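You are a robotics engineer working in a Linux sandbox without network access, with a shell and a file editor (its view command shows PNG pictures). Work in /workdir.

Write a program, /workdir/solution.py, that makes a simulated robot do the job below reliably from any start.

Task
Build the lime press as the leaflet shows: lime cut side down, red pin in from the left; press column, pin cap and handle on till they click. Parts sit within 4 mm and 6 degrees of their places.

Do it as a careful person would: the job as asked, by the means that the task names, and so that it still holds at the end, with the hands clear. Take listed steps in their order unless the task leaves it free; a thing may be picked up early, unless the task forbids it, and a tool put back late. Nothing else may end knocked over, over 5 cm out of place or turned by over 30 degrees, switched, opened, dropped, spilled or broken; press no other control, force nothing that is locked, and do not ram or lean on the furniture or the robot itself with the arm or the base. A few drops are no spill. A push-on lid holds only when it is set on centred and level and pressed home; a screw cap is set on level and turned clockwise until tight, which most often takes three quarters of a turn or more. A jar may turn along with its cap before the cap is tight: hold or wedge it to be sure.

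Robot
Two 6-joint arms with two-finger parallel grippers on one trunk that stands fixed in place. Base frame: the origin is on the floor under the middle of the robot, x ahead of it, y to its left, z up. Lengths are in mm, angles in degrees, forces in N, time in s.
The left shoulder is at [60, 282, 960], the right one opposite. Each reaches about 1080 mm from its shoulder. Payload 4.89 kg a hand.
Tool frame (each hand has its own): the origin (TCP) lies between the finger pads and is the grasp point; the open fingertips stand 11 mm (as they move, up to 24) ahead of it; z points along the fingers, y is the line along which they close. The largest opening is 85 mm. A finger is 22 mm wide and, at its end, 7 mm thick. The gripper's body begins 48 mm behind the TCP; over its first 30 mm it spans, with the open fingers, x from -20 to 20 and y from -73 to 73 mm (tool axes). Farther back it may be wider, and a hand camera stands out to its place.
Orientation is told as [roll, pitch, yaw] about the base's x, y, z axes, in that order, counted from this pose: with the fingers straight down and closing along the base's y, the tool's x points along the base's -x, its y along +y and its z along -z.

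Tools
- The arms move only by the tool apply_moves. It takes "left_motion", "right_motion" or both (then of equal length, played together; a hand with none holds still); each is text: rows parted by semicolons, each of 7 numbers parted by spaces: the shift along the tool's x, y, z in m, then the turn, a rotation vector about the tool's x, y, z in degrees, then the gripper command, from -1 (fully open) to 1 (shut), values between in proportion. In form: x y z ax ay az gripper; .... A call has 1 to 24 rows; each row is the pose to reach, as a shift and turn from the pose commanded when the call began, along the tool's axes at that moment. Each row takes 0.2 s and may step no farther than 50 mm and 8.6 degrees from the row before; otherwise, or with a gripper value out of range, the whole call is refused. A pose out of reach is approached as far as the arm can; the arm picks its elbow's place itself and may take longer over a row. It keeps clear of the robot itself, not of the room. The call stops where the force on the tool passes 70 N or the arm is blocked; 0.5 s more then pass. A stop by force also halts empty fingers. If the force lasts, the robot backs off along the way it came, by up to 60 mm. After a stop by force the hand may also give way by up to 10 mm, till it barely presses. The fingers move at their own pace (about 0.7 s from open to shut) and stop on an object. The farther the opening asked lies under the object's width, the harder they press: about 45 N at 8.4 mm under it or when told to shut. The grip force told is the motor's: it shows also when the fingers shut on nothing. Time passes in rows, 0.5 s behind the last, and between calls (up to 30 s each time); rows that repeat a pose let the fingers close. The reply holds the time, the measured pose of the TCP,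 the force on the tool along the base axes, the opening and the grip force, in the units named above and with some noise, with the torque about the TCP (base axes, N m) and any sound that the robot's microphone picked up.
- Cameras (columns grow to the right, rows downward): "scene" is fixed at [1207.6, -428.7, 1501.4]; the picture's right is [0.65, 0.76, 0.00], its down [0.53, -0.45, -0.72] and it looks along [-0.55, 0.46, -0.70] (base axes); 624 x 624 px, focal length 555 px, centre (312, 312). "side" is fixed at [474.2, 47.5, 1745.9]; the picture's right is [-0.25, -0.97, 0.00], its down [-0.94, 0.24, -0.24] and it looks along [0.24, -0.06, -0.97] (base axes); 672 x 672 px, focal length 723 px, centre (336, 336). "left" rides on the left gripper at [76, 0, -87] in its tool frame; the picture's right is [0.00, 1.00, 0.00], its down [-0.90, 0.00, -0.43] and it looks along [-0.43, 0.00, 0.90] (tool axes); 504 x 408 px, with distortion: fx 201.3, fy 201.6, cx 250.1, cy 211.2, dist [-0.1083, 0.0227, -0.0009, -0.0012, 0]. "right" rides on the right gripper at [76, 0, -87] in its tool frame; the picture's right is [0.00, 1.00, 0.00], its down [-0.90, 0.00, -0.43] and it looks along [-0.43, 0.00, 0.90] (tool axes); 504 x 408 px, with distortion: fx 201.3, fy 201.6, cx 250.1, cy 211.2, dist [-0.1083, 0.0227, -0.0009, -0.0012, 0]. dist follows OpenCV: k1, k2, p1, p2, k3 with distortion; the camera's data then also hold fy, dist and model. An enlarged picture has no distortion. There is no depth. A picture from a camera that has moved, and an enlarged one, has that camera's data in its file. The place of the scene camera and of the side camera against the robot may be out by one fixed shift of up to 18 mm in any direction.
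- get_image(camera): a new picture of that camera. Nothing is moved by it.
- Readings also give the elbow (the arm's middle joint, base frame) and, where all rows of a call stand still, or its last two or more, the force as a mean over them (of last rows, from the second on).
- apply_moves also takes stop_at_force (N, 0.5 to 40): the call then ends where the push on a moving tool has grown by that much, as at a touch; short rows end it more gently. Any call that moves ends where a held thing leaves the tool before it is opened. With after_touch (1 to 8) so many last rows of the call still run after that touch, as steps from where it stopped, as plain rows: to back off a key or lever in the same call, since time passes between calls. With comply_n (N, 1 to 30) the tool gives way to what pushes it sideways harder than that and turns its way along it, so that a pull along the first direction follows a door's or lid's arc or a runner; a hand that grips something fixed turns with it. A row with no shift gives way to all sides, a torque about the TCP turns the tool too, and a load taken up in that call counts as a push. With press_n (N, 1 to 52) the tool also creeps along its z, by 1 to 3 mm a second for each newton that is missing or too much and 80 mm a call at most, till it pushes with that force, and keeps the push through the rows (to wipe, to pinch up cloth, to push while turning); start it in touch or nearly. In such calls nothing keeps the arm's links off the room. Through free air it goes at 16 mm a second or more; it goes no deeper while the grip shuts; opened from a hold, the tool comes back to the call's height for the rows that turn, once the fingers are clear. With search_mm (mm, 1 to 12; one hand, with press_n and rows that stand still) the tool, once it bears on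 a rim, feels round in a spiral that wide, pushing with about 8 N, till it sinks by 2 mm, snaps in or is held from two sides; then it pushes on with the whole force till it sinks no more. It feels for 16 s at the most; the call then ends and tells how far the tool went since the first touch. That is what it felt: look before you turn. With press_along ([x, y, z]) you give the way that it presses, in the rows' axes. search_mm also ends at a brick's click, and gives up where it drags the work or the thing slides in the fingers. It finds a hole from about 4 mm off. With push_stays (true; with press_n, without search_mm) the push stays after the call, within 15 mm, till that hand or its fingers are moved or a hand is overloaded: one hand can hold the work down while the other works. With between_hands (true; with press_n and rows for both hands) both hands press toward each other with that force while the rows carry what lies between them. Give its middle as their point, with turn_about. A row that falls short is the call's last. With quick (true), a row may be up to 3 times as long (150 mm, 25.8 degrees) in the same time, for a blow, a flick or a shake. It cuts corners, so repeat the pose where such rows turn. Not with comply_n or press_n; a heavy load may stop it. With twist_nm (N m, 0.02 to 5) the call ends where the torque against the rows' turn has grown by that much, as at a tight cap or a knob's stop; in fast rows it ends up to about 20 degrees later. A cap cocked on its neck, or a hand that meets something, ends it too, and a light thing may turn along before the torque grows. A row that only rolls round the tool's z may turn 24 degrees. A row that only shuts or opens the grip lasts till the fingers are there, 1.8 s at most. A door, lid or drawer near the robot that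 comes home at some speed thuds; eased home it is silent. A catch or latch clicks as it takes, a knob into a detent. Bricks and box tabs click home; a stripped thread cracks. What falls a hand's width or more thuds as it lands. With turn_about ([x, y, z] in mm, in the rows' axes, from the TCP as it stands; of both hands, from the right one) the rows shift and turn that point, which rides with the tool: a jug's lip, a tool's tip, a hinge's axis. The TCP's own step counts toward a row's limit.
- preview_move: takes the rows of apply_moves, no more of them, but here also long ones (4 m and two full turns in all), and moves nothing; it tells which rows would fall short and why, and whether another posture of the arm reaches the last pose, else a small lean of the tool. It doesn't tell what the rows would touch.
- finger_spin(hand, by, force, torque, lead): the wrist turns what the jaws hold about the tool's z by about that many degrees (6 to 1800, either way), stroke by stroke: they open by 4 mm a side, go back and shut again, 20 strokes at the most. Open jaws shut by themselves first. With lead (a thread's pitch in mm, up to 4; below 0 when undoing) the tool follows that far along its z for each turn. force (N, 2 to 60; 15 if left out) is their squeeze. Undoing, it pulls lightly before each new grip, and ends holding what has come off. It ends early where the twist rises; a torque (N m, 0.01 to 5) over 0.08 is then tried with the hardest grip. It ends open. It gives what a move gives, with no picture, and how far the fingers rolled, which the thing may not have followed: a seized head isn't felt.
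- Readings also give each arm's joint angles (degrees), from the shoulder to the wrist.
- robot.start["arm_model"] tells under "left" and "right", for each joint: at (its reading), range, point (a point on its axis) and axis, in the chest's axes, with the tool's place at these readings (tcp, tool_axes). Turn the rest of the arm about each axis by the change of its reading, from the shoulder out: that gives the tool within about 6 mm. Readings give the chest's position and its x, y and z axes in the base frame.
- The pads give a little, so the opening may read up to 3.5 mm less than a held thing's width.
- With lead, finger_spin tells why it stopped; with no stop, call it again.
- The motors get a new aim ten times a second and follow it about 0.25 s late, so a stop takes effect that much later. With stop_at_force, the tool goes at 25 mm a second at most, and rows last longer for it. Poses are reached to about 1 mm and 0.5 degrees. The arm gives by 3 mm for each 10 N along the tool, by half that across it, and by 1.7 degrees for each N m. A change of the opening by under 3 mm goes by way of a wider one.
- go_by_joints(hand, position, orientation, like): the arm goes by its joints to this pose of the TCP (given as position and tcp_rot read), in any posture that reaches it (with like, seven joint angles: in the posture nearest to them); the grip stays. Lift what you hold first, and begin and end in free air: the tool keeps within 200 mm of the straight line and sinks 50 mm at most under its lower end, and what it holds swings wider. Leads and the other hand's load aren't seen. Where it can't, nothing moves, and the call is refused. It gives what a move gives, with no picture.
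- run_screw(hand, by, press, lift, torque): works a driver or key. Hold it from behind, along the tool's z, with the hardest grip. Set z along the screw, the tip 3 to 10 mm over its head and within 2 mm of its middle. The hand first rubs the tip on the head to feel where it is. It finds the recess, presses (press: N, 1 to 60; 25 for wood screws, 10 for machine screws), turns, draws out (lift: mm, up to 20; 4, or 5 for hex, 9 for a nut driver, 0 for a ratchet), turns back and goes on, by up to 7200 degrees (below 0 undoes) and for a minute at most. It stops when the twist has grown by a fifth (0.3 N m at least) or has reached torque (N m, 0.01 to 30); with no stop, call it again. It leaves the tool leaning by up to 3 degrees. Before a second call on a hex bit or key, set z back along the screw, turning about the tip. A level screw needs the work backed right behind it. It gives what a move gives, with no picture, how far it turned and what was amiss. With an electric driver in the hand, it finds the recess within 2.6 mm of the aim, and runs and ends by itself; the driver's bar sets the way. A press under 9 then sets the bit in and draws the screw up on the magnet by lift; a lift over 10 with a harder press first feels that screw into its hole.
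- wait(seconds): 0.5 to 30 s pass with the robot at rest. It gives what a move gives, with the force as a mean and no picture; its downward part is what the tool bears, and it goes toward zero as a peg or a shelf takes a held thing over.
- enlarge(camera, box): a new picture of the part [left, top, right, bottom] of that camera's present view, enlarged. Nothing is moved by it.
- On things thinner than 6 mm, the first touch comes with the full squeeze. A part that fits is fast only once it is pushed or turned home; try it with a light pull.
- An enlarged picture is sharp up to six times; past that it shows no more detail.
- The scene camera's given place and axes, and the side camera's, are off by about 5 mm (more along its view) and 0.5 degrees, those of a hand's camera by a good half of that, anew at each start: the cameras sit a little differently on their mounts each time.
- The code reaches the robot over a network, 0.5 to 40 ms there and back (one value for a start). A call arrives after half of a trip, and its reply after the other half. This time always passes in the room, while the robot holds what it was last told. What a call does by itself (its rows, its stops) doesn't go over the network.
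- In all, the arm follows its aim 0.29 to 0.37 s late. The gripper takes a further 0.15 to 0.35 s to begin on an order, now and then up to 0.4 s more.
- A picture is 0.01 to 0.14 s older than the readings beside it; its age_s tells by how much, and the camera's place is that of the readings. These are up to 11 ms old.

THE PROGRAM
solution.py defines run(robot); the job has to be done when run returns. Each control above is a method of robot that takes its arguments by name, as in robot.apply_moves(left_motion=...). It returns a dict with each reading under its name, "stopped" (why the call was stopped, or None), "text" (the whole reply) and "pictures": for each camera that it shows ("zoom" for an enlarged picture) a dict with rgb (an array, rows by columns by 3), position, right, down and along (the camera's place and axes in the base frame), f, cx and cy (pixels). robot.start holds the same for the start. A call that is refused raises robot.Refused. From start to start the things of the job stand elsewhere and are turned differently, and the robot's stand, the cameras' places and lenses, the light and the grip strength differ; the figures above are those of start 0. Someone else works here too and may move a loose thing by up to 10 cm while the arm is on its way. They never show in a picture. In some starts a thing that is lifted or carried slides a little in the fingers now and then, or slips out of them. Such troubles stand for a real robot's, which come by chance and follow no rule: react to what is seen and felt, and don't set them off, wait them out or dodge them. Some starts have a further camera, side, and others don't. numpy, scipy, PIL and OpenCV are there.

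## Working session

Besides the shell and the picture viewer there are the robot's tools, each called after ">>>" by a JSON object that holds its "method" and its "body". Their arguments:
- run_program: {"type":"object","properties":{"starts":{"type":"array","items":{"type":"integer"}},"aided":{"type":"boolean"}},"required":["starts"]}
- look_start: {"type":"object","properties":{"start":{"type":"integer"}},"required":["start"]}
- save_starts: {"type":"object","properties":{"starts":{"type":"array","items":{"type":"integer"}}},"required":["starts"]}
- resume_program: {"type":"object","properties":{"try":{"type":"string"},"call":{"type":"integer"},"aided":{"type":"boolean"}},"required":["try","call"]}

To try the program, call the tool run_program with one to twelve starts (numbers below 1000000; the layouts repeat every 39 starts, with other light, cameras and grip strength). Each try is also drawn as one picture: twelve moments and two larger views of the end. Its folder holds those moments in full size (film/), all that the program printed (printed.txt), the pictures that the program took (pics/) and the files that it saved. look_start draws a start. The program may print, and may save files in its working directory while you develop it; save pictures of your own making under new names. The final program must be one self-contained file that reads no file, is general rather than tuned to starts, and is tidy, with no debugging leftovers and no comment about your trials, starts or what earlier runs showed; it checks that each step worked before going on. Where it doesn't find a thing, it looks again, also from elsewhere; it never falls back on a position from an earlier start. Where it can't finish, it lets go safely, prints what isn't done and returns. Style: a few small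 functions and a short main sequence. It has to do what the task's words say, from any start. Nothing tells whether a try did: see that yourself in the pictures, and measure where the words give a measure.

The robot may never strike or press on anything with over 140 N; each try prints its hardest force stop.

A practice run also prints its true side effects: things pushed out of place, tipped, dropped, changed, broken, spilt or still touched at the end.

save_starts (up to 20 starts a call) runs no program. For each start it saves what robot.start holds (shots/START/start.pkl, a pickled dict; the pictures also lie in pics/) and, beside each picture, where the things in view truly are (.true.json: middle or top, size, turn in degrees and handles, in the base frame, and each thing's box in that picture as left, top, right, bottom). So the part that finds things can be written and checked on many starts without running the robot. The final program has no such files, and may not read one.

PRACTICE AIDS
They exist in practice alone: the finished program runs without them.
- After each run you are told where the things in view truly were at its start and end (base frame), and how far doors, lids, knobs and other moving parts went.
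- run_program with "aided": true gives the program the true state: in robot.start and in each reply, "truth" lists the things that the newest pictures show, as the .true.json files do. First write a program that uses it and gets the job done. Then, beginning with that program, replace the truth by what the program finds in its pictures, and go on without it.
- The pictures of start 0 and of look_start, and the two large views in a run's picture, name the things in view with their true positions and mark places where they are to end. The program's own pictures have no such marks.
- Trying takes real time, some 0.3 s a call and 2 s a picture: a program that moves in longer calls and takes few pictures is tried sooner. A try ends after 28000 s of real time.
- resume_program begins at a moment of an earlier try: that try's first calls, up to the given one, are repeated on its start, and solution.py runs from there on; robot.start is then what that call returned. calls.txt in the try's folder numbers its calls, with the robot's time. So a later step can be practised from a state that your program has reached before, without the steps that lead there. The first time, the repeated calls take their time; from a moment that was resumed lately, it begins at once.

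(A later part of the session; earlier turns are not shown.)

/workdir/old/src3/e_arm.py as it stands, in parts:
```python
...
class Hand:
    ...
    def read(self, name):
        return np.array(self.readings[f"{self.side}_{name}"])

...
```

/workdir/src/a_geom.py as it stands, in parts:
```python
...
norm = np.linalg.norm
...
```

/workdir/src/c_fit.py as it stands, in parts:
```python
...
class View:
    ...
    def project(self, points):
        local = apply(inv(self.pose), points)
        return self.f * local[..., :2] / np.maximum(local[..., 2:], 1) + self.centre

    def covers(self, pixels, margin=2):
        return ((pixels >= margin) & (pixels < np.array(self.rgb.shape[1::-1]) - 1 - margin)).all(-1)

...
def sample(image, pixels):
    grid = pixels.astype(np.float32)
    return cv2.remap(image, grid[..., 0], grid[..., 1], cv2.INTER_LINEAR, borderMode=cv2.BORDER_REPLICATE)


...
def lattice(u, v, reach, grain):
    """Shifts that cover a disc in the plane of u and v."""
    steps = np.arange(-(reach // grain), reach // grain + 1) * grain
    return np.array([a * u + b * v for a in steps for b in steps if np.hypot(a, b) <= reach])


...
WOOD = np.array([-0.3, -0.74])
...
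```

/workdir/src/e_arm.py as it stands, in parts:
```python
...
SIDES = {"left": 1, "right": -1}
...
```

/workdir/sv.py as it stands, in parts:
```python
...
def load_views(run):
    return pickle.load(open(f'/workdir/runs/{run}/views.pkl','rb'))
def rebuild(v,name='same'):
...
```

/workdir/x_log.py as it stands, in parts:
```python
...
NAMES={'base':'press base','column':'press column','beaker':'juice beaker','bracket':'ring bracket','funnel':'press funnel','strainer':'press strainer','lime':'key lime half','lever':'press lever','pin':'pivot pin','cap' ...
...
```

View /workdir/v/sv.png

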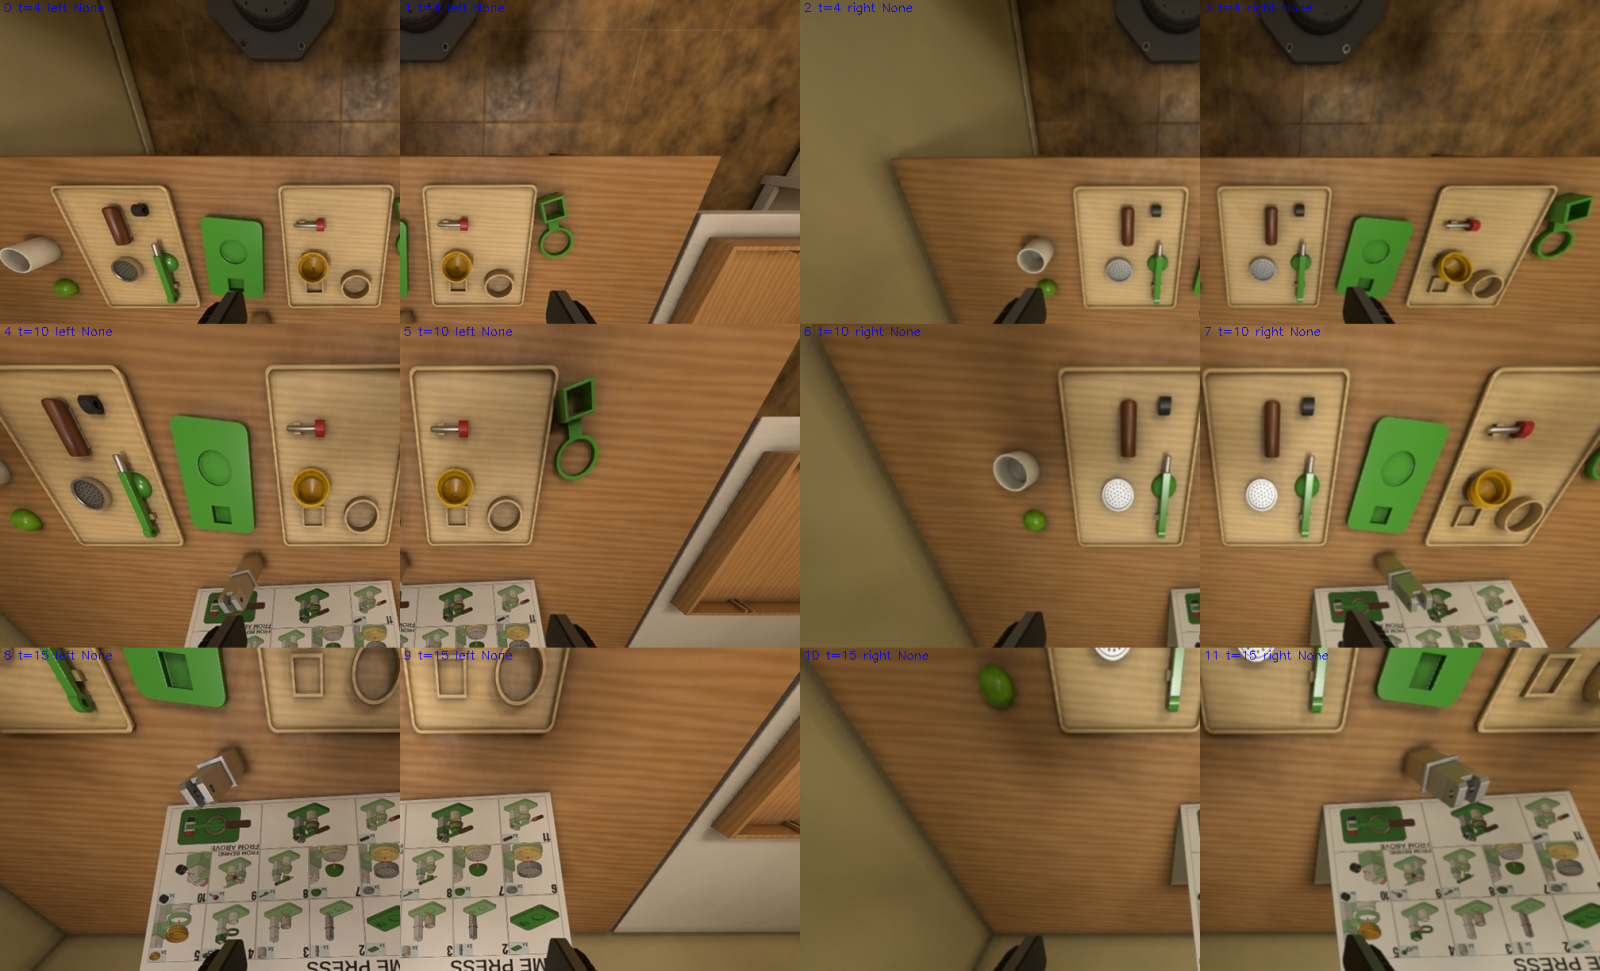

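```bash
cd /workdir && ls runs | tr '\n' ' ' | cut -c1-3000; cat > /tmp/t.py <<'E'
from sv import *
import glob
rows=[]
for run in sorted(glob.glob('runs/04[1]_*')+glob.glob('runs/038_*')):
    V=load_views(run[5:]); T={}
    for v in V[:30]: T={**v['truth'],**T} 
    out=run[5:]+' '
    views=[rebuild(v) for v in V[:12]]
    for w in views: w.mounts=V[25]['mounts']
    for n,pts in (('beaker',[(0,0,0),(0,0,10),(0,0,20)]),('strainer',[(0,0,3)]),('right tray',[(0,-70,-2),(100,-70,-2)])):
        t=T.get(NAMES[n]); 
        if not t: continue
        vals=[]
        for w in views:
            logs=np.log(w.tone+4); ch=logs[...,1:]-logs[...,:1]-WOOD; wood=norm(ch,axis=2)<0.17
            ch-=np.median(ch[wood],0) if wood.sum()>5000 else 0
            li=logs[...,0]-np.median(logs[wood,0] if wood.sum()>5000 else logs[...,0])
            P=np.array(t['centre'])+np.array(pts)[:,None]+lattice(X,Y,14,7)[None]
            px=w.project(P)
            if w.covers(px,8).all(): vals.append(np.median(sample(np.dstack([ch,li]).astype(np.float32),px).reshape(-1,3),0))
        vals=np.array(vals)
        out+=f"| {n[:5]} {np.percentile(vals,20,0).round(2)} {np.median(vals,0).round(2)} "
    print(out)
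E
PYTHONPATH=.:$PYTHONPATH python3 /tmp/t.py
```

```text
003_start0 004_start1 005_start0 006_start0 007_start0 008_start0 008_start21 008_start30 009_start0 010_start0 011_start38 012_start38 013_start38 014_start38 015_start38 016_start38 017_start38 018_start38 019_start38 020_start38 021_start38 022_start38 023_start38 024_start32 024_start38 025_start32 025_start38 026_start42 026_start50 026_start53 026_start59 026_start66 026_start69 027_start102 027_start103 027_start109 027_start110 027_start111 027_start116 027_start82 027_start86 027_start90 027_start97 028_start0 028_start21 028_start32 028_start38 029_start0 030_start0 030_start2 030_start21 030_start38 031_start2 032_start0 032_start2 032_start21 032_start32 032_start38 032_start8 033_start1 033_start10 033_start12 033_start2 033_start21 033_start27 033_start3 033_start38 033_start4 033_start5 033_start7 033_start8 034_start10 034_start12 034_start19 034_start22 034_start27 034_start3 034_start30 034_start8 035_start1 035_start11 035_start19 035_start22 035_start30 035_start31 036_start11 036_start30 036_start32 037_start0 037_start11 037_start13 037_start15 037_start16 037_start18 037_start2 037_start20 037_start24 037_start6 037_start7 037_start9 038_start0 038_start11 038_start15 038_start18 038_start2 038_start21 038_start6 038_start9 039_start21 039_start6 039_start9 040_start0 041_start10 041_start12 041_start14 041_start19 041_start27 041_start3 041_start30 041_start31 041_start33 041_start4 041_start5 041_start8 
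038_start0 | beake [ 0.22  0.53 -0.25] [ 0.22  0.55 -0.09] | strai [ 0.21  0.49 -0.14] [ 0.23  0.59 -0.13] | right [0.15 0.31 0.28] [0.17 0.35 0.41] 
038_start11 | beake [ 0.24  0.59 -0.24] [ 0.25  0.62 -0.19] | strai [ 0.23  0.48 -0.43] [ 0.25  0.56 -0.39] | right [0.13 0.26 0.25] [0.15 0.31 0.32] 
038_start15 | beake [ 0.25  0.6  -0.45] [ 0.25  0.63 -0.34] | strai [ 0.22  0.49 -0.43] [ 0.24  0.55 -0.39] | right [0.12 0.23 0.33] [0.13 0.25 0.45] 
038_start18 | beake [ 0.23  0.6  -0.14] [ 0.24  0.6  -0.11] | strai [ 0.24  0.59 -0.04] [0.27 0.72 0.11] | right [0.13 0.26 0.36] [0.13 0.28 0.45] 
038_start2 | beake [ 0.22  0.52 -0.18] [ 0.23  0.56 -0.07] | strai [ 0.27  0.66 -0.18] [ 0.27  0.67 -0.17] | right [0.11 0.19 0.21] [0.13 0.26 0.35] 
038_start21 | beake [ 0.24  0.55 -0.21] [ 0.26  0.61 -0.12] | strai [ 0.23  0.46 -0.41] [ 0.25  0.58 -0.36] | right [0.12 0.22 0.29] [0.13 0.28 0.44] 
038_start6 | beake [ 0.25  0.58 -0.34] [ 0.25  0.61 -0.24] | strai [ 0.27  0.68 -0.23] [ 0.28  0.69 -0.13] | right [0.14 0.32 0.28] [0.16 0.36 0.37] 
038_start9 | beake [ 0.24  0.59 -0.26] [ 0.24  0.6  -0.19] | strai [ 0.23  0.52 -0.41] [ 0.25  0.61 -0.31] | right [0.13 0.27 0.33] [0.14 0.29 0.37] 
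041_start10 | beake [ 0.21  0.51 -0.27] [ 0.22  0.58 -0.27] | strai [ 0.16  0.34 -0.4 ] [ 0.22  0.56 -0.38] | right [0.1  0.16 0.2 ] [0.16 0.37 0.23] 
041_start12 | beake [ 0.23  0.58 -0.21] [ 0.24  0.58 -0.04] | strai [ 0.22  0.5  -0.36] [ 0.24  0.61 -0.16] | right [0.13 0.29 0.27] [0.14 0.32 0.35] 
041_start14 | beake [ 0.13  0.39 -0.23] [ 0.13  0.4  -0.15] | strai [ 0.18  0.47 -0.32] [0.2  0.63 0.16] | right [0.03 0.11 0.24] [0.07 0.12 0.4 ] 
041_start19 | beake [ 0.22  0.52 -0.18] [ 0.23  0.55 -0.11] | strai [ 0.19  0.4  -0.54] [ 0.2   0.44 -0.29] | right [0.11 0.21 0.22] [0.15 0.36 0.25] 
041_start27 | beake [ 0.21  0.51 -0.21] [ 0.21  0.52 -0.21] | strai [0.26 0.7  0.12] [0.27 0.74 0.44] | right [0.13 0.27 0.35] [0.14 0.29 0.37] 
041_start3 | beake [ 0.22  0.53 -0.17] [0.22 0.54 0.07] | strai [ 0.21  0.5  -0.22] [ 0.23  0.56 -0.21] | right [0.13 0.26 0.4 ] [0.14 0.3  0.4 ] 
041_start30 | beake [ 0.22  0.53 -0.26] [ 0.23  0.53 -0.23] | strai [ 0.22  0.53 -0.5 ] [ 0.26  0.67 -0.28] | right [0.12 0.24 0.27] [0.13 0.25 0.32] 
041_start31 | beake [ 0.22  0.55 -0.19] [ 0.23  0.56 -0.17] | strai [ 0.23  0.52 -0.36] [ 0.24  0.54 -0.36] | right [0.13 0.25 0.34] [0.14 0.29 0.35] 
041_start33 | beake [ 0.23  0.61 -0.17] [ 0.24  0.62 -0.09] | strai [ 0.23  0.58 -0.21] [ 0.24  0.59 -0.15] | right [0.12 0.26 0.33] [0.14 0.31 0.38] 
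041_start4 | beake [ 0.22  0.53 -0.15] [ 0.22  0.56 -0.08] | strai [ 0.2   0.48 -0.1 ] [ 0.25  0.68 -0.03] | right [0.22 0.53 0.02] [0.23 0.61 0.02] 
041_start5 | beake [ 0.23  0.58 -0.26] [ 0.24  0.58 -0.1 ] | strai [ 0.23  0.56 -0.39] [ 0.25  0.66 -0.29] | right [0.13 0.28 0.23] [0.14 0.33 0.36] 
041_start8 | beake [ 0.25  0.62 -0.23] [ 0.25  0.63 -0.15] | strai [ 0.26  0.62 -0.36] [ 0.28  0.71 -0.02] | right [0.12 0.25 0.38] [0.12 0.26 0.45] 
```

```bash
cd /workdir && ls runs/027_start82 runs/037_start0 | head -30; cat > /tmp/t.py <<'E'
from sv import *
import glob
for run in sorted(glob.glob('runs/04[1]_*')+glob.glob('runs/03[3478]_*')):
    try: V=load_views(run[5:])
    except Exception: continue
    if len(V)<12 or V[0]['name'] is not None: continue
    T={}
    for v in V[:30]: T={**v['truth'],**T} 
    if NAMES['base'] not in T: continue
    out='%-12s'%run[5:]
    b=np.array(T[NAMES['base']]['centre'])*(1,1,0)+(0,0,740)
    for side in SIDES:
        vals=[];est=[];tr=[]
        for v in V[:12]:
            if v['side']!=side: continue
            w=rebuild(v); logs=np.log(w.tone+4); ch=logs[...,1:]-logs[...,:1]-WOOD; wood=norm(ch,axis=2)<0.17
            P=b+np.array([(x,SIDES[side]*y,0) for x in range(-50,150,10) for y in range(320,480,10)]); px=w.project(P); k=w.covers(px)
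            if k.any(): vals.append(sample(np.dstack([ch,logs[...,0]]).astype(np.float32),px[k][None])[0])
            est.append(np.median(ch[wood],0) if wood.sum()>5000 else (0,0))
        t=np.median(np.vstack(vals),0)
        out+=f' | {side[0]} true {t.round(2)} err max {np.abs(np.array(est)-t[:2]).max(0).round(2)}'
    print(out)
E
PYTHONPATH=.:$PYTHONPATH python3 /tmp/t.py
```

```text
runs/027_start82:
calls.txt
film
film.png
pics
printed.txt
solution.py
survey.pkl

runs/037_start0:
calls.txt
film
film.png
log.txt
pics
printed.txt
samples.pkl
solution.py
views.pkl
033_start1   | l true [0.03 0.06 4.97] err max [0.03 0.06] | r true [-0.01 -0.03  5.08] err max [0.05 0.1 ]
033_start10  | l true [-0.05 -0.13  5.32] err max [0.09 0.17] | r true [ 0.01 -0.05  5.12] err max [0.02 0.05]
033_start12  | l true [0.04 0.07 5.19] err max [0.02 0.07] | r true [-0.01 -0.08  5.1 ] err max [0.05 0.1 ]
033_start2   | l true [-0.04 -0.1   4.85] err max [0.03 0.09] | r true [-0.02 -0.03  4.88] err max [0.01 0.05]
033_start21  | l true [-0.   -0.05  5.06] err max [0.03 0.05] | r true [0.03 0.   4.78] err max [0.03 0.04]
033_start27  | l true [ 0.04 -0.03  5.29] err max [0.   0.03] | r true [-0.02 -0.09  5.08] err max [0.04 0.12]
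033_start3   | l true [ 0.   -0.06  5.13] err max [0.02 0.04] | r true [-0.   -0.05  5.09] err max [0.03 0.04]
033_start38  | l true [-0.01 -0.03  4.75] err max [0.01 0.05] | r true [ 0.   -0.03  4.72] err max [0.02 0.06]
033_start4   | l true [-0.01 -0.06  5.4 ] err max [0.01 0.05] | r true [ 0.   -0.    5.15] err max [0.02 0.05]
033_start5   | l true [ 0.03 -0.02  5.17] err max [0.01 0.02] | r true [-0.01 -0.07  4.94] err max [0.03 0.06]
033_start7   | l true [ 0.02 -0.01  4.73] err max [0.01 0.04] | r true [-0.04 -0.12  4.8 ] err max [0.04 0.1 ]
033_start8   | l true [0.03 0.04 5.06] err max [0.02 0.02] | r true [ 0.   -0.03  4.94] err max [0.04 0.07]
034_start10  | l true [-0.05 -0.14  5.31] err max [0.09 0.17] | r true [ 0.01 -0.05  5.13] err max [0.02 0.05]
034_start12  | l true [0.04 0.08 5.24] err max [0.02 0.07] | r true [-0.01 -0.08  5.05] err max [0.05 0.1 ]
034_start19  | l true [-0.01 -0.08  5.17] err max [0.02 0.05] | r true [-0.02 -0.07  5.04] err max [0.04 0.06]
034_start22  | l true [0.04 0.03 5.02] err max [0.01 0.05] | r true [0.04 0.14 4.86] err max [0.01 0.04]
034_start27  | l true [ 0.04 -0.03  5.29] err max [0.01 0.03] | r true [-0.02 -0.09  5.12] err max [0.04 0.12]
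034_start3   | l true [ 0.   -0.07  5.09] err max [0.02 0.05] | r true [-0.   -0.06  5.06] err max [0.03 0.05]
034_start30  | l true [ 0.01 -0.03  5.05] err max [0.02 0.08] | r true [-0.04 -0.1   4.85] err max [0.04 0.11]
034_start8   | l true [0.03 0.04 5.06] err max [0.02 0.02] | r true [ 0.   -0.03  4.96] err max [0.04 0.07]
038_start0   | l true [ 0.04 -0.02  5.47] err max [0.01 0.02] | r true [ 0.04 -0.01  5.07] err max [0.02 0.05]
038_start11  | l true [0.04 0.02 5.05] err max [0.03 0.02] | r true [0.02 0.01 4.83] err max [0.04 0.06]
038_start15  | l true [0.04 0.05 4.93] err max [0.02 0.02] | r true [0.03 0.02 4.81] err max [0.02 0.05]
038_start18  | l true [0.04 0.05 4.97] err max [0.02 0.04] | r true [ 0.   -0.02  4.89] err max [0.04 0.05]
038_start2   | l true [-0.04 -0.1   4.83] err max [0.03 0.09] | r true [-0.02 -0.03  4.87] err max [0.01 0.05]
038_start21  | l true [-0.   -0.05  5.06] err max [0.03 0.05] | r true [0.03 0.   4.78] err max [0.03 0.04]
038_start6   | l true [ 0.   -0.02  5.07] err max [0.02 0.05] | r true [ 0.   -0.03  4.83] err max [0.03 0.05]
038_start9   | l true [0.02 0.01 5.09] err max [0.03 0.04] | r true [ 0.01 -0.    4.87] err max [0.04 0.07]
041_start10  | l true [-0.05 -0.14  5.31] err max [0.09 0.17] | r true [ 0.   -0.05  5.13] err max [0.02 0.05]
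041_start12  | l true [0.04 0.08 5.23] err max [0.02 0.07] | r true [-0.01 -0.09  5.05] err max [0.05 0.1 ]
041_start14  | l true [-0.06 -0.16  5.03] err max [0.1  0.18] | r true [-0.03 -0.16  4.81] err max [0.15 0.2 ]
041_start19  | l true [-0.01 -0.08  5.17] err max [0.02 0.05] | r true [-0.02 -0.07  5.04] err max [0.04 0.06]
041_start27  | l true [ 0.04 -0.03  5.28] err max [0.01 0.03] | r true [-0.02 -0.09  5.12] err max [0.03 0.11]
041_start3   | l true [ 0.   -0.07  5.09] err max [0.02 0.05] | r true [-0.   -0.06  5.06] err max [0.03 0.05]
041_start30  | l true [ 0.01 -0.03  5.04] err max [0.02 0.08] | r true [-0.04 -0.1   4.85] err max [0.04 0.11]
041_start31  | l true [0.03 0.03 4.96] err max [0.02 0.04] | r true [-0.01 -0.06  5.02] err max [0.04 0.07]
041_start33  | l true [0.05 0.04 5.21] err max [0.02 0.03] | r true [0.07 0.04 5.14] err max [0.03 0.04]
041_start4   | l true [-0.01 -0.06  5.4 ] err max [0.01 0.05] | r true [ 0.   -0.    5.18] err max [0.02 0.05]
041_start5   | l true [ 0.03 -0.02  5.2 ] err max [0.01 0.02] | r true [-0.01 -0.07  4.94] err max [0.03 0.06]
041_start8   | l true [0.03 0.04 5.06] err max [0.02 0.02] | r true [ 0.   -0.03  4.96] err max [0.04 0.07]
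```

```bash
cd /workdir && grep -v "vs truth" runs/041_start33/log.txt | sed -n '/plan strainer/,$p' | cut -c1-230 | head -130
```

```text
 344 plan strainer ('right', 0.0, 0)
 358   seen funnel [ 1.   0.8 -0.8 -0.  -0.  -0. ] [0.66 0.63]
 364   seen strainer [-0.6 -1.8 -1.6 -0.1 -0.9  0. ] [0.47 0.70]
 364 plan strainer ('right', 0.0, 1)
 368   confirm strainer [ 0.1 -0.1  0.   0.  -0.   0. ] 0.66
 372    at r [-1.1  0.6 -1.2 -0.3 -0.  -0.1] F [0.1, 0.5, -0.2] gap 64.4   #179
 375    shut r F [-0.3, 0.5, 2.4] gap 50.7   #180
add part: the strainer has slipped from the right hand
 377    ! DROP at [740.4, -446.1, 793.7] 42.4
 377    ! stopped in row 1 (right hand): the held thing left the tool; the commanded pose is now the measured one #184
 433 find strainer [(0.56, 0.78)]
 433 studied strainer [ 739.5 -445.2  748.3] up [-0. -0.  1.] 0.52
 512 find strainer [(0.67, 0.75)]
 512 studied strainer [ 739.4 -445.7  748.5] up [-0. -0.  1.] 0.53
 512 plan strainer ('right', 0.0, 1)
 546   seen funnel [-0.   0.1 -0.2  0.  -0.  -0. ] [0.66 0.64]
 552   seen strainer [ 0.2  0.  -1.2 -0.3 -0.6  0. ] [0.49 0.68]
 552 plan strainer ('right', 0.0, 1)
 557   confirm strainer [-0.1 -0.1  0.  -0.  -0.  -0. ] 0.65
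 561    at r [-0.2  0.4 -0.2 -0.1  0.2 -0.1] F [0.4, -0.1, 0.2] gap 64.2   #244
 563    shut r F [0.0, -0.1, 0.4] gap 50.8   #245
 572   held strainer [ 0.1 -0.   0.1 -0.   0.1 -0. ] [ 0.2 -0.   0.1 -0.1  0.4 -0. ] [0.70 0.71]
 580    feel r [ 1.3 -0.3  1.1] F [0.5, 0.1, 2.6] gap 50.8   #253
 581    press 2 r [ 1.3 -0.3  1.2] F [1.6, -0.4, 1.1] gap 50.8   #254
 589   seen strainer [ -0.3   0.8  -1.9   2.5   1.  -29.8] [0.53 0.64]
 589 plan lime ('right', 1.8, 0)
 598   seen strainer [-0.   0.3  0.8  0.  -0.   0. ] [0.61 0.51]
 605   seen lime [-2.8 -0.8  0.6  0.2 -0.1  0. ] [0.64 0.70]
 605 plan lime ('right', 1.4, 0)
 610   confirm lime [ 0.1 -0.2  0.   0.  -0.   0. ] 0.7
 615    at r [ 1.7 -0.5  0.7  0.1  0.  -0.1] F [-0.4, 0.6, 0.1] gap 55.1   #272
 616    shut r F [-0.5, 1.1, 0.7] gap 39.9   #273
 624   held lime [-1.2  1.1 -0.1  0.   0.  -0. ] [-0.3 -0.1 -4.3 -0.   0.   0. ] [0.28 0.72]
 628    feel r [ 0.3  0.2 10.4] F [0.1, 0.0, 1.0] gap 39.9 stopped in row 4 (right hand): the force on the tool changed  #278
 631    press 4 r [ 0.2  0.1 10.3] F [-1.6, 0.0, 3.5] gap 39.9   #279
 634    ! stopped in row 5 (right hand): it sank and bears again, or is held from two sides; the commanded pose is now the measured one #280
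 634    search r [-0.5  1.7 10. ] F [-1.2, -0.8, 1.8] gap 39.9 stopped in row 5 (right hand): it sank and bears again, or i ['the right tool went since the first touch: [-0.8, 1.6, 0.0]'] #280
 637    press 4 r [-0.5  1.6  9.9] F [-2.6, -0.5, 3.9] gap 39.9   #281
 639    press 2 r [-0.4  1.7 10.1] F [-0.5, -0.6, 0.4] gap 39.9   #282
add part: the lime did not go home
 648   seen strainer [ 0.1  0.8  0.7 -0.  -0.  -0. ] [0.58 0.49]
 652   held lime [-1.8  0.  -0.3  0.   0.  -0. ] [ 0.  -0.  -2.8 -0.   0.   0. ] [0.60 0.70]
 656    feel r [ 0.9  0.  12.9] F [-0.5, -0.1, 1.3] gap 39.9 stopped in row 4 (right hand): the force on the tool changed  #293
 658    press 4 r [ 1.   0.  12.8] F [-1.4, 0.1, 3.5] gap 39.9   #294
 664    ! heard: pop #295
 664    ! stopped in row 5 (right hand): it sank and bears again, or is held from two sides; the commanded pose is now the measured one #295
 664    search r [ 1.3 -1.   4.1] F [-1.1, 0.4, 1.7] gap 39.9 stopped in row 5 (right hand): it sank and bears again, or i ['the right tool went since the first touch: [0.2, -1.6, -8.7]', 'heard: pop'] #295
 666    press 2 r [ 1.2 -1.   4.2] F [0.1, -0.2, 2.3] gap 39.9   #296
 673   seen lime [ -0.7   1.5  -4.7  -1.8  -0.2 -30.3] [0.16 0.20]
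add part: the lime is not seen in its place
 681 lean [-13.5   1.8   0. ]
 687    touching r [ 2.3 -0.3 11.   0.2 -0.2  0.2] F [1.1, -0.5, 0.0] gap 14.6 stopped in row 6 (right hand): the force on the tool changed  #310
 692    secured r F [-6.1, 1.5, 26.2] gap 14.6   #313
 745 find lime []
 745 studied lime [785.3 -83.8 858.2] up [0.4 0.2 0.9] 0.49
 825 find lime []
 825 studied lime [787.2 -82.8 858.2] up [0.3 0.1 1. ] 0.59
 825 plan lime ('right', 1.5, 9)
 863   seen strainer [-0.4 -0.1 -0.7 -0.   0.   0. ] [0.48 0.46]
 869   seen lime [ 0.3 -0.5  0.2  0.2 -0.1 -0. ] [0.75 0.67]
 869 plan lime ('right', 1.6, 8)
 878   confirm lime [ 0.   0.1  0.   0.   0.  -0. ] 0.82
 882    at r [ 0.8  1.8 -0.1  0.2 -0.   0.1] F [-0.2, -0.3, 1.0] gap 55.3   #371
 883    ! heard: pop #372
 883    shut r F [-1.2, -0.1, 0.4] gap 38.8  ['heard: pop'] #372
 887   held lime [ 1.1  1.   0.1 -0.  -0.  -0. ] [-1.2  0.3  5.8  0.   0.   0. ] [0.43 0.65]
 894    feel r [ 0.9 -1.1  0.2] F [-0.1, -0.5, 0.2] gap 38.8 stopped in row 9 (right hand): the force on the tool changed  #379
 896    press 2 r [ 0.8 -1.1  0.2] F [0.4, 0.6, 0.7] gap 38.8   #380
 904   seen lime [-1.2  1.5 -0.1  0.  -0.  14.7] [0.19 0.27]
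add part: the lime is not seen in its place
 911 lean [-13.4   1.3   0. ]
 917    touching r [ 3.1 -0.3 10.8  0.1  0.1  0.4] F [0.2, -1.7, -0.4] gap 14.4 stopped in row 6 (right hand): the force on the tool changed  #394
 923    secured r F [-2.4, -0.8, 19.8] gap 14.9   #397
 975 find lime []
 975 studied lime [787.5 -83.2 857.9] up [0.3 0.  1. ] 0.5
1055 find lime []
1055 studied lime [786.9 -83.3 858.2] up [0.3 0.1 1. ] 0.61
1055 plan lime ('right', 1.5, 8)
1093   seen strainer [ 0.2 -0.1 -1.4  0.   0.  -0. ] [0.48 0.49]
1098   seen lime [ 0.3  0.1  0.7  0.  -0.1 -0. ] [0.76 0.69]
1098 plan lime ('right', 1.4, 7)
1105   confirm lime [ 0.  -0.4 -0.1 -0.   0.  -0. ] 0.78
1109    at r [ 2.  -0.3  0.5  0.  -0.1 -0.1] F [0.1, -0.7, 0.3] gap 54.9   #455
1111    ! heard: pop #456
1111    shut r F [-0.7, -0.4, 0.2] gap 39.0  ['heard: pop'] #456
1115   held lime [ 0.1  0.5  0.   0.  -0.   0. ] [-1.1  0.2  4.9  0.   0.   0. ] [0.43 0.61]
add part: the lime has slipped from the right hand
1130 lean [-13.3   0.9  -0. ]
1136    touching r [ 1.6  0.1 11.  -0.2  0.1  0.1] F [-0.5, -0.1, -0.5] gap 13.7 stopped in row 5 (right hand): the force on the tool changed  #471
1142    secured r F [-8.3, 0.0, 26.8] gap 13.7   #474
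1194 find lime []
1194 studied lime [792.5 -85.3 857.7] up [0.1 0.2 1. ] 0.53
1272 find lime []
1272 studied lime [789.6 -83.9 858.1] up [-0.3 -0.2  0.9] 0.58
1272 plan lime ('right', 1.7, 11)
1310   seen strainer [ 0.2 -0.3  0.5  0.   0.  -0. ] [0.65 0.52]
1315   seen lime [ 0.4 -0.  -0.1  0.1 -0.1 -0. ] [0.57 0.64]
1315 plan lime ('right', 1.8, 12)
1323   confirm lime [ 0.2 -0.   0.   0.   0.  -0. ] 0.75
1327    at r [ 1.1 -1.3 -0.   0.3 -0.1 -0. ] F [-0.1, 0.6, -0.4] gap 55.3   #532
1329    ! heard: pop #533
1329    shut r F [-2.3, 0.3, 3.2] gap 42.0  ['heard: pop'] #533
1330    ! DROP at [785.2, -85.9, 875.4] 37.9
1330    ! stopped in row 3 (right hand): the held thing left the tool; the commanded pose is now the measured one #536
add part: the lime has slipped from the right hand
Stopped: too many attempts. Not done: lime, lever, pin, cap, handle
clock 1352 cpu 367
```

```bash
cd /workdir && python3 sv.py 041_start33 600 675 3
```

```text
9 (1224, 1512, 3)
```

View /workdir/v/sv.png

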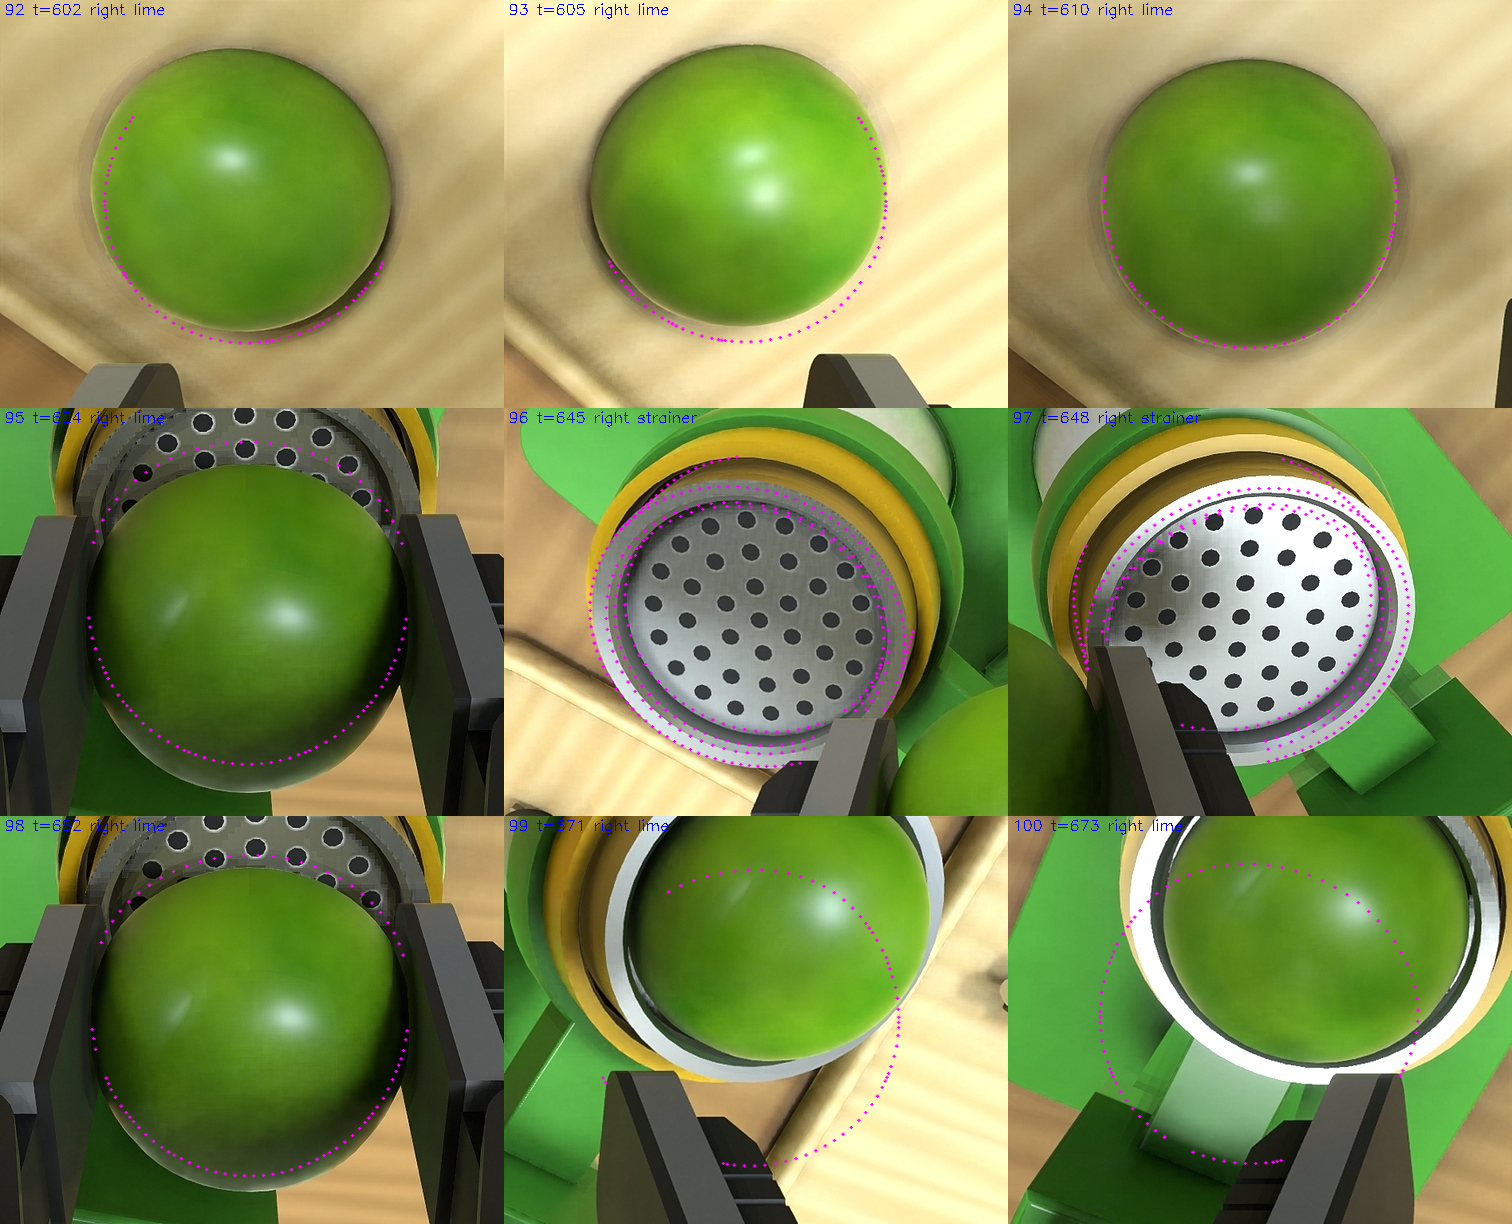

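```bash
cd /workdir && cat > /tmp/t.py <<'E'
import glob,re
n=0
for f in sorted(glob.glob('runs/03[3-9]_*/log.txt')+glob.glob('runs/04*/log.txt')):
    L=open(f).read().split('\n')
    for i,l in enumerate(L):
        m=re.match(r'\s*(\d+)\s+held (\w+) \[(.*?)\] \[(.*?)\] \[(.*?)\]',l)
        if not m: continue
        n+=1
        a,b,s=[[float(v) for v in m[k].split()] for k in (3,4,5)]
        if s[1]>s[0]+0.06 or max(s)<0.3 or max(map(abs,a[:3]))>1.6:
            nxt=next((x for x in L[i+1:i+3] if 'feel' in x),'')
            print(f[5:-8],m[1],m[2],a,b,s,'|',re.sub(r'\s+',' ',nxt)[:40])
print(n)
E
python3 /tmp/t.py; grep -l "pop" runs/03[3-9]_*/log.txt runs/04*/log.txt
```

```text
033_start1 362 lime [0.6, -0.5, 0.1, 0.0, -0.0, 0.0] [-0.2, -0.3, 0.9, -0.0, 0.0, -0.0] [0.68, 0.76] |  366 feel r [ 0.1 -0.2 3.7] F [-0.2, -0.
033_start1 436 pin [0.1, 0.5, 0.1, -0.0, -0.0, -0.0] [0.1, 0.3, 0.2, -0.3, -0.2, -0.6] [0.59, 0.67] |  443 feel l [-0.1 0.5 0.1] F [-1.1, 0.5,
033_start10 151 beaker [-0.1, 0.4, -0.4, -0.0, -0.1, 0.0] [0.8, 0.4, -0.8, 0.4, -1.6, -0.1] [0.61, 0.69] |  155 feel r [0.4 0.1 0.4] F [0.0, 0.7, -
033_start2 145 beaker [-1.0, -0.5, -0.3, 0.0, -0.1, -0.0] [0.1, 0.3, -2.1, -0.1, -0.6, 0.0] [0.43, 0.51] |  152 feel r [-0.5 0.1 4.2] F [-0.2, 0.6,
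033_start21 149 beaker [0.6, 0.0, -0.1, -0.0, -0.2, 0.0] [0.3, 0.0, 0.3, -0.1, -0.7, 0.0] [0.63, 0.7] |  153 feel r [-0.3 -0.2 0.3] F [0.1, -0.1
033_start21 437 pin [0.9, -0.5, -0.1, -0.0, 0.0, -0.0] [0.1, -0.3, 0.6, -0.1, 4.5, -0.2] [0.48, 0.56] |  441 feel l [-0.5 42.6 -0. ] F [-0.4, 1.
033_start21 499 cap [1.5, 0.0, 0.0, -0.0, -0.0, -0.0] [0.7, 0.1, 1.0, 0.0, -4.1, 0.0] [0.53, 0.65] |  510 feel r [-1.1 0.4 -0.1] F [0.0, -0.9
033_start27 134 beaker [-0.0, 0.5, -0.2, -0.1, -0.2, 0.0] [0.1, 0.3, -0.3, -0.2, -0.6, 0.1] [0.61, 0.68] |  141 feel r [0. 0.3 0.4] F [0.3, 0.1, 1.
033_start27 176 bracket [-0.1, 1.4, -0.0, -0.0, 0.0, -0.1] [-0.4, -0.6, 0.0, 0.9, 10.6, -1.6] [0.13, 0.46] |  183 feel l [-0. -0.3 0.4] F [0.4, 0.7, 
033_start3 362 beaker [0.1, -0.5, 0.1, -0.1, -0.2, 0.1] [0.1, -0.6, 0.1, -0.4, -0.4, 0.2] [0.65, 0.72] |  367 feel r [0.3 0.3 0.9] F [0.0, 0.1, 1
033_start3 446 funnel [-0.0, 0.1, -0.1, -0.2, 0.0, 0.2] [0.0, 0.2, -0.0, -0.8, 0.2, 0.7] [0.66, 0.82] |  455 feel l [ 0.2 -0.4 -0.5] F [-1.0, 0.
033_start38 317 lime [1.1, 0.4, 0.1, -0.0, -0.0, -0.0] [-0.3, 0.3, 1.8, 0.0, 0.0, -0.0] [0.66, 0.81] |  321 feel r [0.5 0.2 1. ] F [0.8, 0.4, 0
033_start4 231 funnel [0.2, -0.5, -0.4, 0.1, -0.3, -0.0] [0.3, -0.4, -0.5, 0.7, -0.8, -0.1] [0.64, 0.73] |  235 feel l [ 0.3 -0.1 0.1] F [-1.2, 0.8
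033_start4 307 lime [1.8, -0.0, 0.3, -0.0, -0.0, 0.0] [0.4, 0.0, 2.1, 0.0, 0.0, 0.0] [0.37, 0.55] |  313 feel r [-1. -0.4 2.6] F [1.0, -0.3,
033_start5 146 beaker [1.7, -0.1, 0.4, -0.1, 0.0, 0.0] [0.6, -0.1, 1.6, -0.3, -0.4, 0.1] [0.6, 0.68] |  149 feel r [-0.8 0.2 5.1] F [-0.8, -1.5
033_start8 187 bracket [0.4, -0.6, 0.3, 0.0, -0.2, 0.1] [-0.4, -0.6, 0.7, -0.3, -3.6, -0.2] [0.32, 0.61] |  194 feel l [-0.3 0.2 38. ] F [0.8, -1.5
033_start8 368 lever [-1.0, 0.3, 0.1, 0.0, -0.1, 0.1] [0.3, 0.3, 0.7, -0.1, -8.8, -0.1] [0.34, 0.58] | 
034_start10 187 beaker [0.5, 0.2, -0.2, 0.1, -0.2, -0.0] [0.3, 0.2, 0.1, 0.4, -0.7, -0.2] [0.59, 0.68] |  192 feel r [ 0.1 -0.4 2.5] F [-0.4, -0.
034_start10 299 funnel [-1.1, -0.9, -0.1, 0.0, 0.0, -0.0] [3.9, -0.5, 6.0, 0.0, 1.1, -0.0] [0.26, 0.7] |  305 feel l [-0.1 -0.8 6.9] F [0.0, -1.3
034_start12 314 funnel [-1.6, -0.3, -0.1, 0.0, -0.0, -0.1] [-1.3, -0.5, -1.0, 0.1, -0.7, -0.3] [0.52, 0.62] |  320 feel l [ 0.1 -0.3 0.6] F [0.2, 0.6,
034_start27 289 funnel [0.4, 0.4, -0.0, -0.2, -0.0, 0.1] [0.2, 0.3, 0.2, -0.8, -0.3, 0.3] [0.68, 0.78] |  294 feel r [ 0.2 -0.1 0. ] F [-0.4, -0.
034_start30 449 bracket [-0.9, 0.4, -0.1, -0.2, 0.1, 0.2] [0.7, -0.7, -2.3, -1.7, 0.6, -0.1] [0.29, 0.58] |  456 feel l [ 0.7 0.4 65.8] F [-1.4, 0.2
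034_start8 281 bracket [0.8, -0.6, 0.4, -0.1, -0.2, -0.1] [0.5, -0.5, 1.0, -0.4, -3.8, -0.2] [0.35, 0.62] |  296 feel l [-0.1 0.1 0.2] F [-0.4, 0.1,
037_start0 402 strainer [-0.5, -0.0, -0.4, 0.0, -0.1, 0.0] [0.1, -0.0, -0.9, -0.1, -0.8, 0.0] [0.57, 0.67] | 
037_start15 349 lime [1.0, 0.1, 0.0, 0.0, 0.0, -0.0] [-0.1, 0.1, 1.0, 0.0, 0.0, 0.0] [0.68, 0.75] |  356 feel r [-0. -1.4 3.4] F [0.6, -0.5,
037_start18 418 funnel [0.6, 0.3, -0.1, 0.0, -0.2, -0.0] [0.4, 0.4, 0.5, 0.6, -1.1, -0.0] [0.61, 0.67] | 
037_start6 246 funnel [-0.3, 0.9, -0.0, -0.1, -0.1, -0.0] [-0.2, 0.7, -0.2, -1.3, 0.3, -0.0] [0.46, 0.55] | 
037_start7 285 funnel [-0.2, -0.6, -0.1, -0.2, -0.1, 0.0] [-0.0, -0.7, -0.4, -1.1, -0.2, 0.0] [0.55, 0.63] |  293 feel l [0.6 0.6 0.3] F [-0.3, -0.9,
037_start7 449 lime [0.5, 0.5, 0.1, -0.0, 0.0, -0.0] [-0.2, 0.4, 1.0, 0.0, -0.0, 0.0] [0.63, 0.73] | 
038_start0 488 funnel [-0.1, -0.9, -0.1, -0.2, 0.0, 0.0] [-0.1, -0.9, -0.1, -1.2, 0.1, 0.2] [0.66, 0.77] |  493 feel l [-0.4 0.4 0.8] F [0.9, 2.2, 
038_start11 213 beaker [2.8, -0.3, 0.6, -0.0, -0.3, 0.0] [2.4, -0.5, 3.4, -0.4, -0.9, 0.1] [0.39, 0.6] |  217 feel r [ 0.8 -0.5 3.6] F [1.6, 0.6,
038_start11 1259 handle [-0.4, -0.5, 0.1, 0.0, -0.0, -0.1] [-0.2, -0.5, -2.1, -0.0, 4.3, -0.5] [0.45, 0.56] | 1267 feel r [0.3 0.4 0. ] F [-1.2, -0.3,
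038_start18 732 strainer [-0.5, -0.5, -0.1, 0.0, -0.0, -0.0] [0.1, -0.0, -1.6, -0.9, -0.9, -0.0] [0.48, 0.65] |  739 feel r [ 0.7 -0.4 0.9] F [-0.3, 0.1
038_start18 818 lever [0.5, -0.0, -0.1, -0.0, 0.1, 0.1] [0.4, -0.2, 0.5, -0.2, 3.3, 0.2] [0.42, 0.51] |  825 feel r [ 0.7 0.4 21.5] F [-0.1, -0.
038_start2 226 column [0.7, 0.6, -0.2, 0.1, -0.0, -0.0] [5.4, 0.2, 23.8, -0.0, -0.2, 0.2] [0.21, 0.45] |  229 feel l [ 1. 0.4 -0.7] F [-0.1, 3.3,
038_start21 150 column [1.2, -0.0, 0.2, -0.0, 0.0, -0.0] [-0.2, 0.1, 11.9, -0.0, 0.1, -0.3] [0.32, 0.49] |  156 feel l [-0.7 -0.3 1.7] F [0.3, 0.8,
038_start6 387 beaker [1.1, -0.6, 0.1, -0.0, -0.0, 0.0] [2.5, -0.3, 7.6, 0.3, 0.2, -0.1] [0.2, 0.69] |  392 feel r [-0.1 0.4 0.6] F [0.8, -0.4,
038_start6 686 funnel [-0.3, 0.4, -0.0, 0.1, -0.0, 0.0] [-0.1, 0.5, -0.3, 1.0, 0.2, 0.0] [0.6, 0.68] |  692 feel l [0.2 0.1 0.2] F [0.1, -0.3, 
041_start10 494 funnel [-0.4, -0.5, -0.3, 0.2, -0.1, -0.0] [-0.1, -0.4, -0.8, 0.7, -0.1, -0.1] [0.63, 0.7] |  502 feel l [0.1 0.6 0.2] F [1.2, 0.4, 3
041_start12 311 funnel [-0.6, -0.5, -0.1, 0.0, -0.1, -0.0] [-0.6, -0.3, -1.0, 0.1, -1.5, -0.2] [0.44, 0.6] |  319 feel l [ 0.2 -0.6 -0.8] F [1.7, 0.2
041_start19 346 funnel [1.1, 1.0, 0.1, 0.0, -0.0, -0.0] [2.0, -0.6, 1.8, -0.0, -6.8, 0.1] [0.07, 0.74] |  353 feel l [ 0.5 -0.6 -0.4] F [0.9, -1.
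041_start3 789 pin [-0.6, -0.5, -0.0, -0.0, -0.0, -0.1] [-0.3, -0.4, -0.7, -0.2, 0.1, -0.4] [0.61, 0.67] |  793 feel l [-0.5 40.7 0.1] F [-0.2, 0.1
041_start30 556 pin [0.5, -0.4, -0.0, 0.0, -0.0, 0.1] [0.2, -0.1, 0.2, 0.3, -0.0, 0.5] [0.71, 0.79] |  567 feel l [-0.8 0.8 -0.2] F [-0.1, 1.1
041_start33 212 beaker [1.4, 0.2, 0.2, -0.1, 0.1, 0.0] [0.5, 0.2, 1.3, -0.3, 0.1, 0.2] [0.57, 0.67] |  218 feel r [-0.3 0. 4.7] F [-2.2, -0.3,
041_start33 624 lime [-1.2, 1.1, -0.1, 0.0, 0.0, -0.0] [-0.3, -0.1, -4.3, -0.0, 0.0, 0.0] [0.28, 0.72] |  628 feel r [ 0.3 0.2 10.4] F [0.1, 0.0,
041_start33 652 lime [-1.8, 0.0, -0.3, 0.0, 0.0, -0.0] [0.0, -0.0, -2.8, -0.0, 0.0, 0.0] [0.6, 0.7] |  656 feel r [ 0.9 0. 12.9] F [-0.5, -0.1
041_start33 887 lime [1.1, 1.0, 0.1, -0.0, -0.0, -0.0] [-1.2, 0.3, 5.8, 0.0, 0.0, 0.0] [0.43, 0.65] |  894 feel r [ 0.9 -1.1 0.2] F [-0.1, -0.
041_start33 1115 lime [0.1, 0.5, 0.0, 0.0, -0.0, 0.0] [-1.1, 0.2, 4.9, 0.0, 0.0, 0.0] [0.43, 0.61] | 
041_start4 231 beaker [0.4, 0.4, -0.4, 0.0, -0.2, -0.0] [0.5, 0.4, -0.6, 0.4, -0.9, -0.2] [0.5, 0.67] |  236 feel r [0.5 0. 0.3] F [-0.2, -0.3, 
041_start4 337 funnel [0.6, -0.2, -0.7, 0.0, -0.3, -0.0] [1.6, -0.3, -2.4, 0.4, 0.3, -0.2] [0.52, 0.75] |  343 feel l [ 0.4 0.2 -0.2] F [1.3, -0.6
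041_start4 440 lime [0.5, -0.4, 0.1, 0.0, 0.0, -0.0] [-0.0, -0.2, 0.9, -0.0, 0.0, -0.0] [0.51, 0.58] |  445 feel r [-0.4 0.5 4.2] F [0.5, 0.6, 
041_start5 240 bracket [0.9, -0.0, 0.5, -0.0, -0.3, -0.1] [0.8, -0.0, 1.3, 0.3, -4.3, 0.3] [0.33, 0.61] |  245 feel l [ 0.4 -0. 68.1] F [-0.7, 0.6
041_start8 458 lever [-0.2, -1.5, -0.1, 0.0, 0.0, -0.1] [0.4, 0.4, 2.0, -0.0, -16.0, 0.1] [0.22, 0.54] | 
041_start8 658 lever [0.1, 0.2, 0.0, 0.0, -0.1, -0.1] [0.7, 0.3, 3.5, -0.2, 0.6, -0.2] [0.47, 0.54] |  666 feel r [ 0.3 0.7 20.7] F [-0.5, -0.
041_start8 742 pin [-0.5, -0.1, 0.0, -0.0, 0.0, -0.0] [-0.2, -0.2, -0.2, -0.2, 0.5, -0.5] [0.69, 0.79] |  753 feel l [-0.6 -1.2 -0.2] F [1.6, 1.4
349
runs/033_start1/log.txt
runs/033_start3/log.txt
runs/033_start7/log.txt
runs/034_start30/log.txt
runs/037_start15/log.txt
runs/037_start16/log.txt
runs/037_start18/log.txt
runs/037_start20/log.txt
runs/037_start6/log.txt
runs/037_start9/log.txt
runs/038_start11/log.txt
runs/038_start2/log.txt
runs/041_start33/log.txt
runs/041_start4/log.txt
runs/041_start5/log.txt
```

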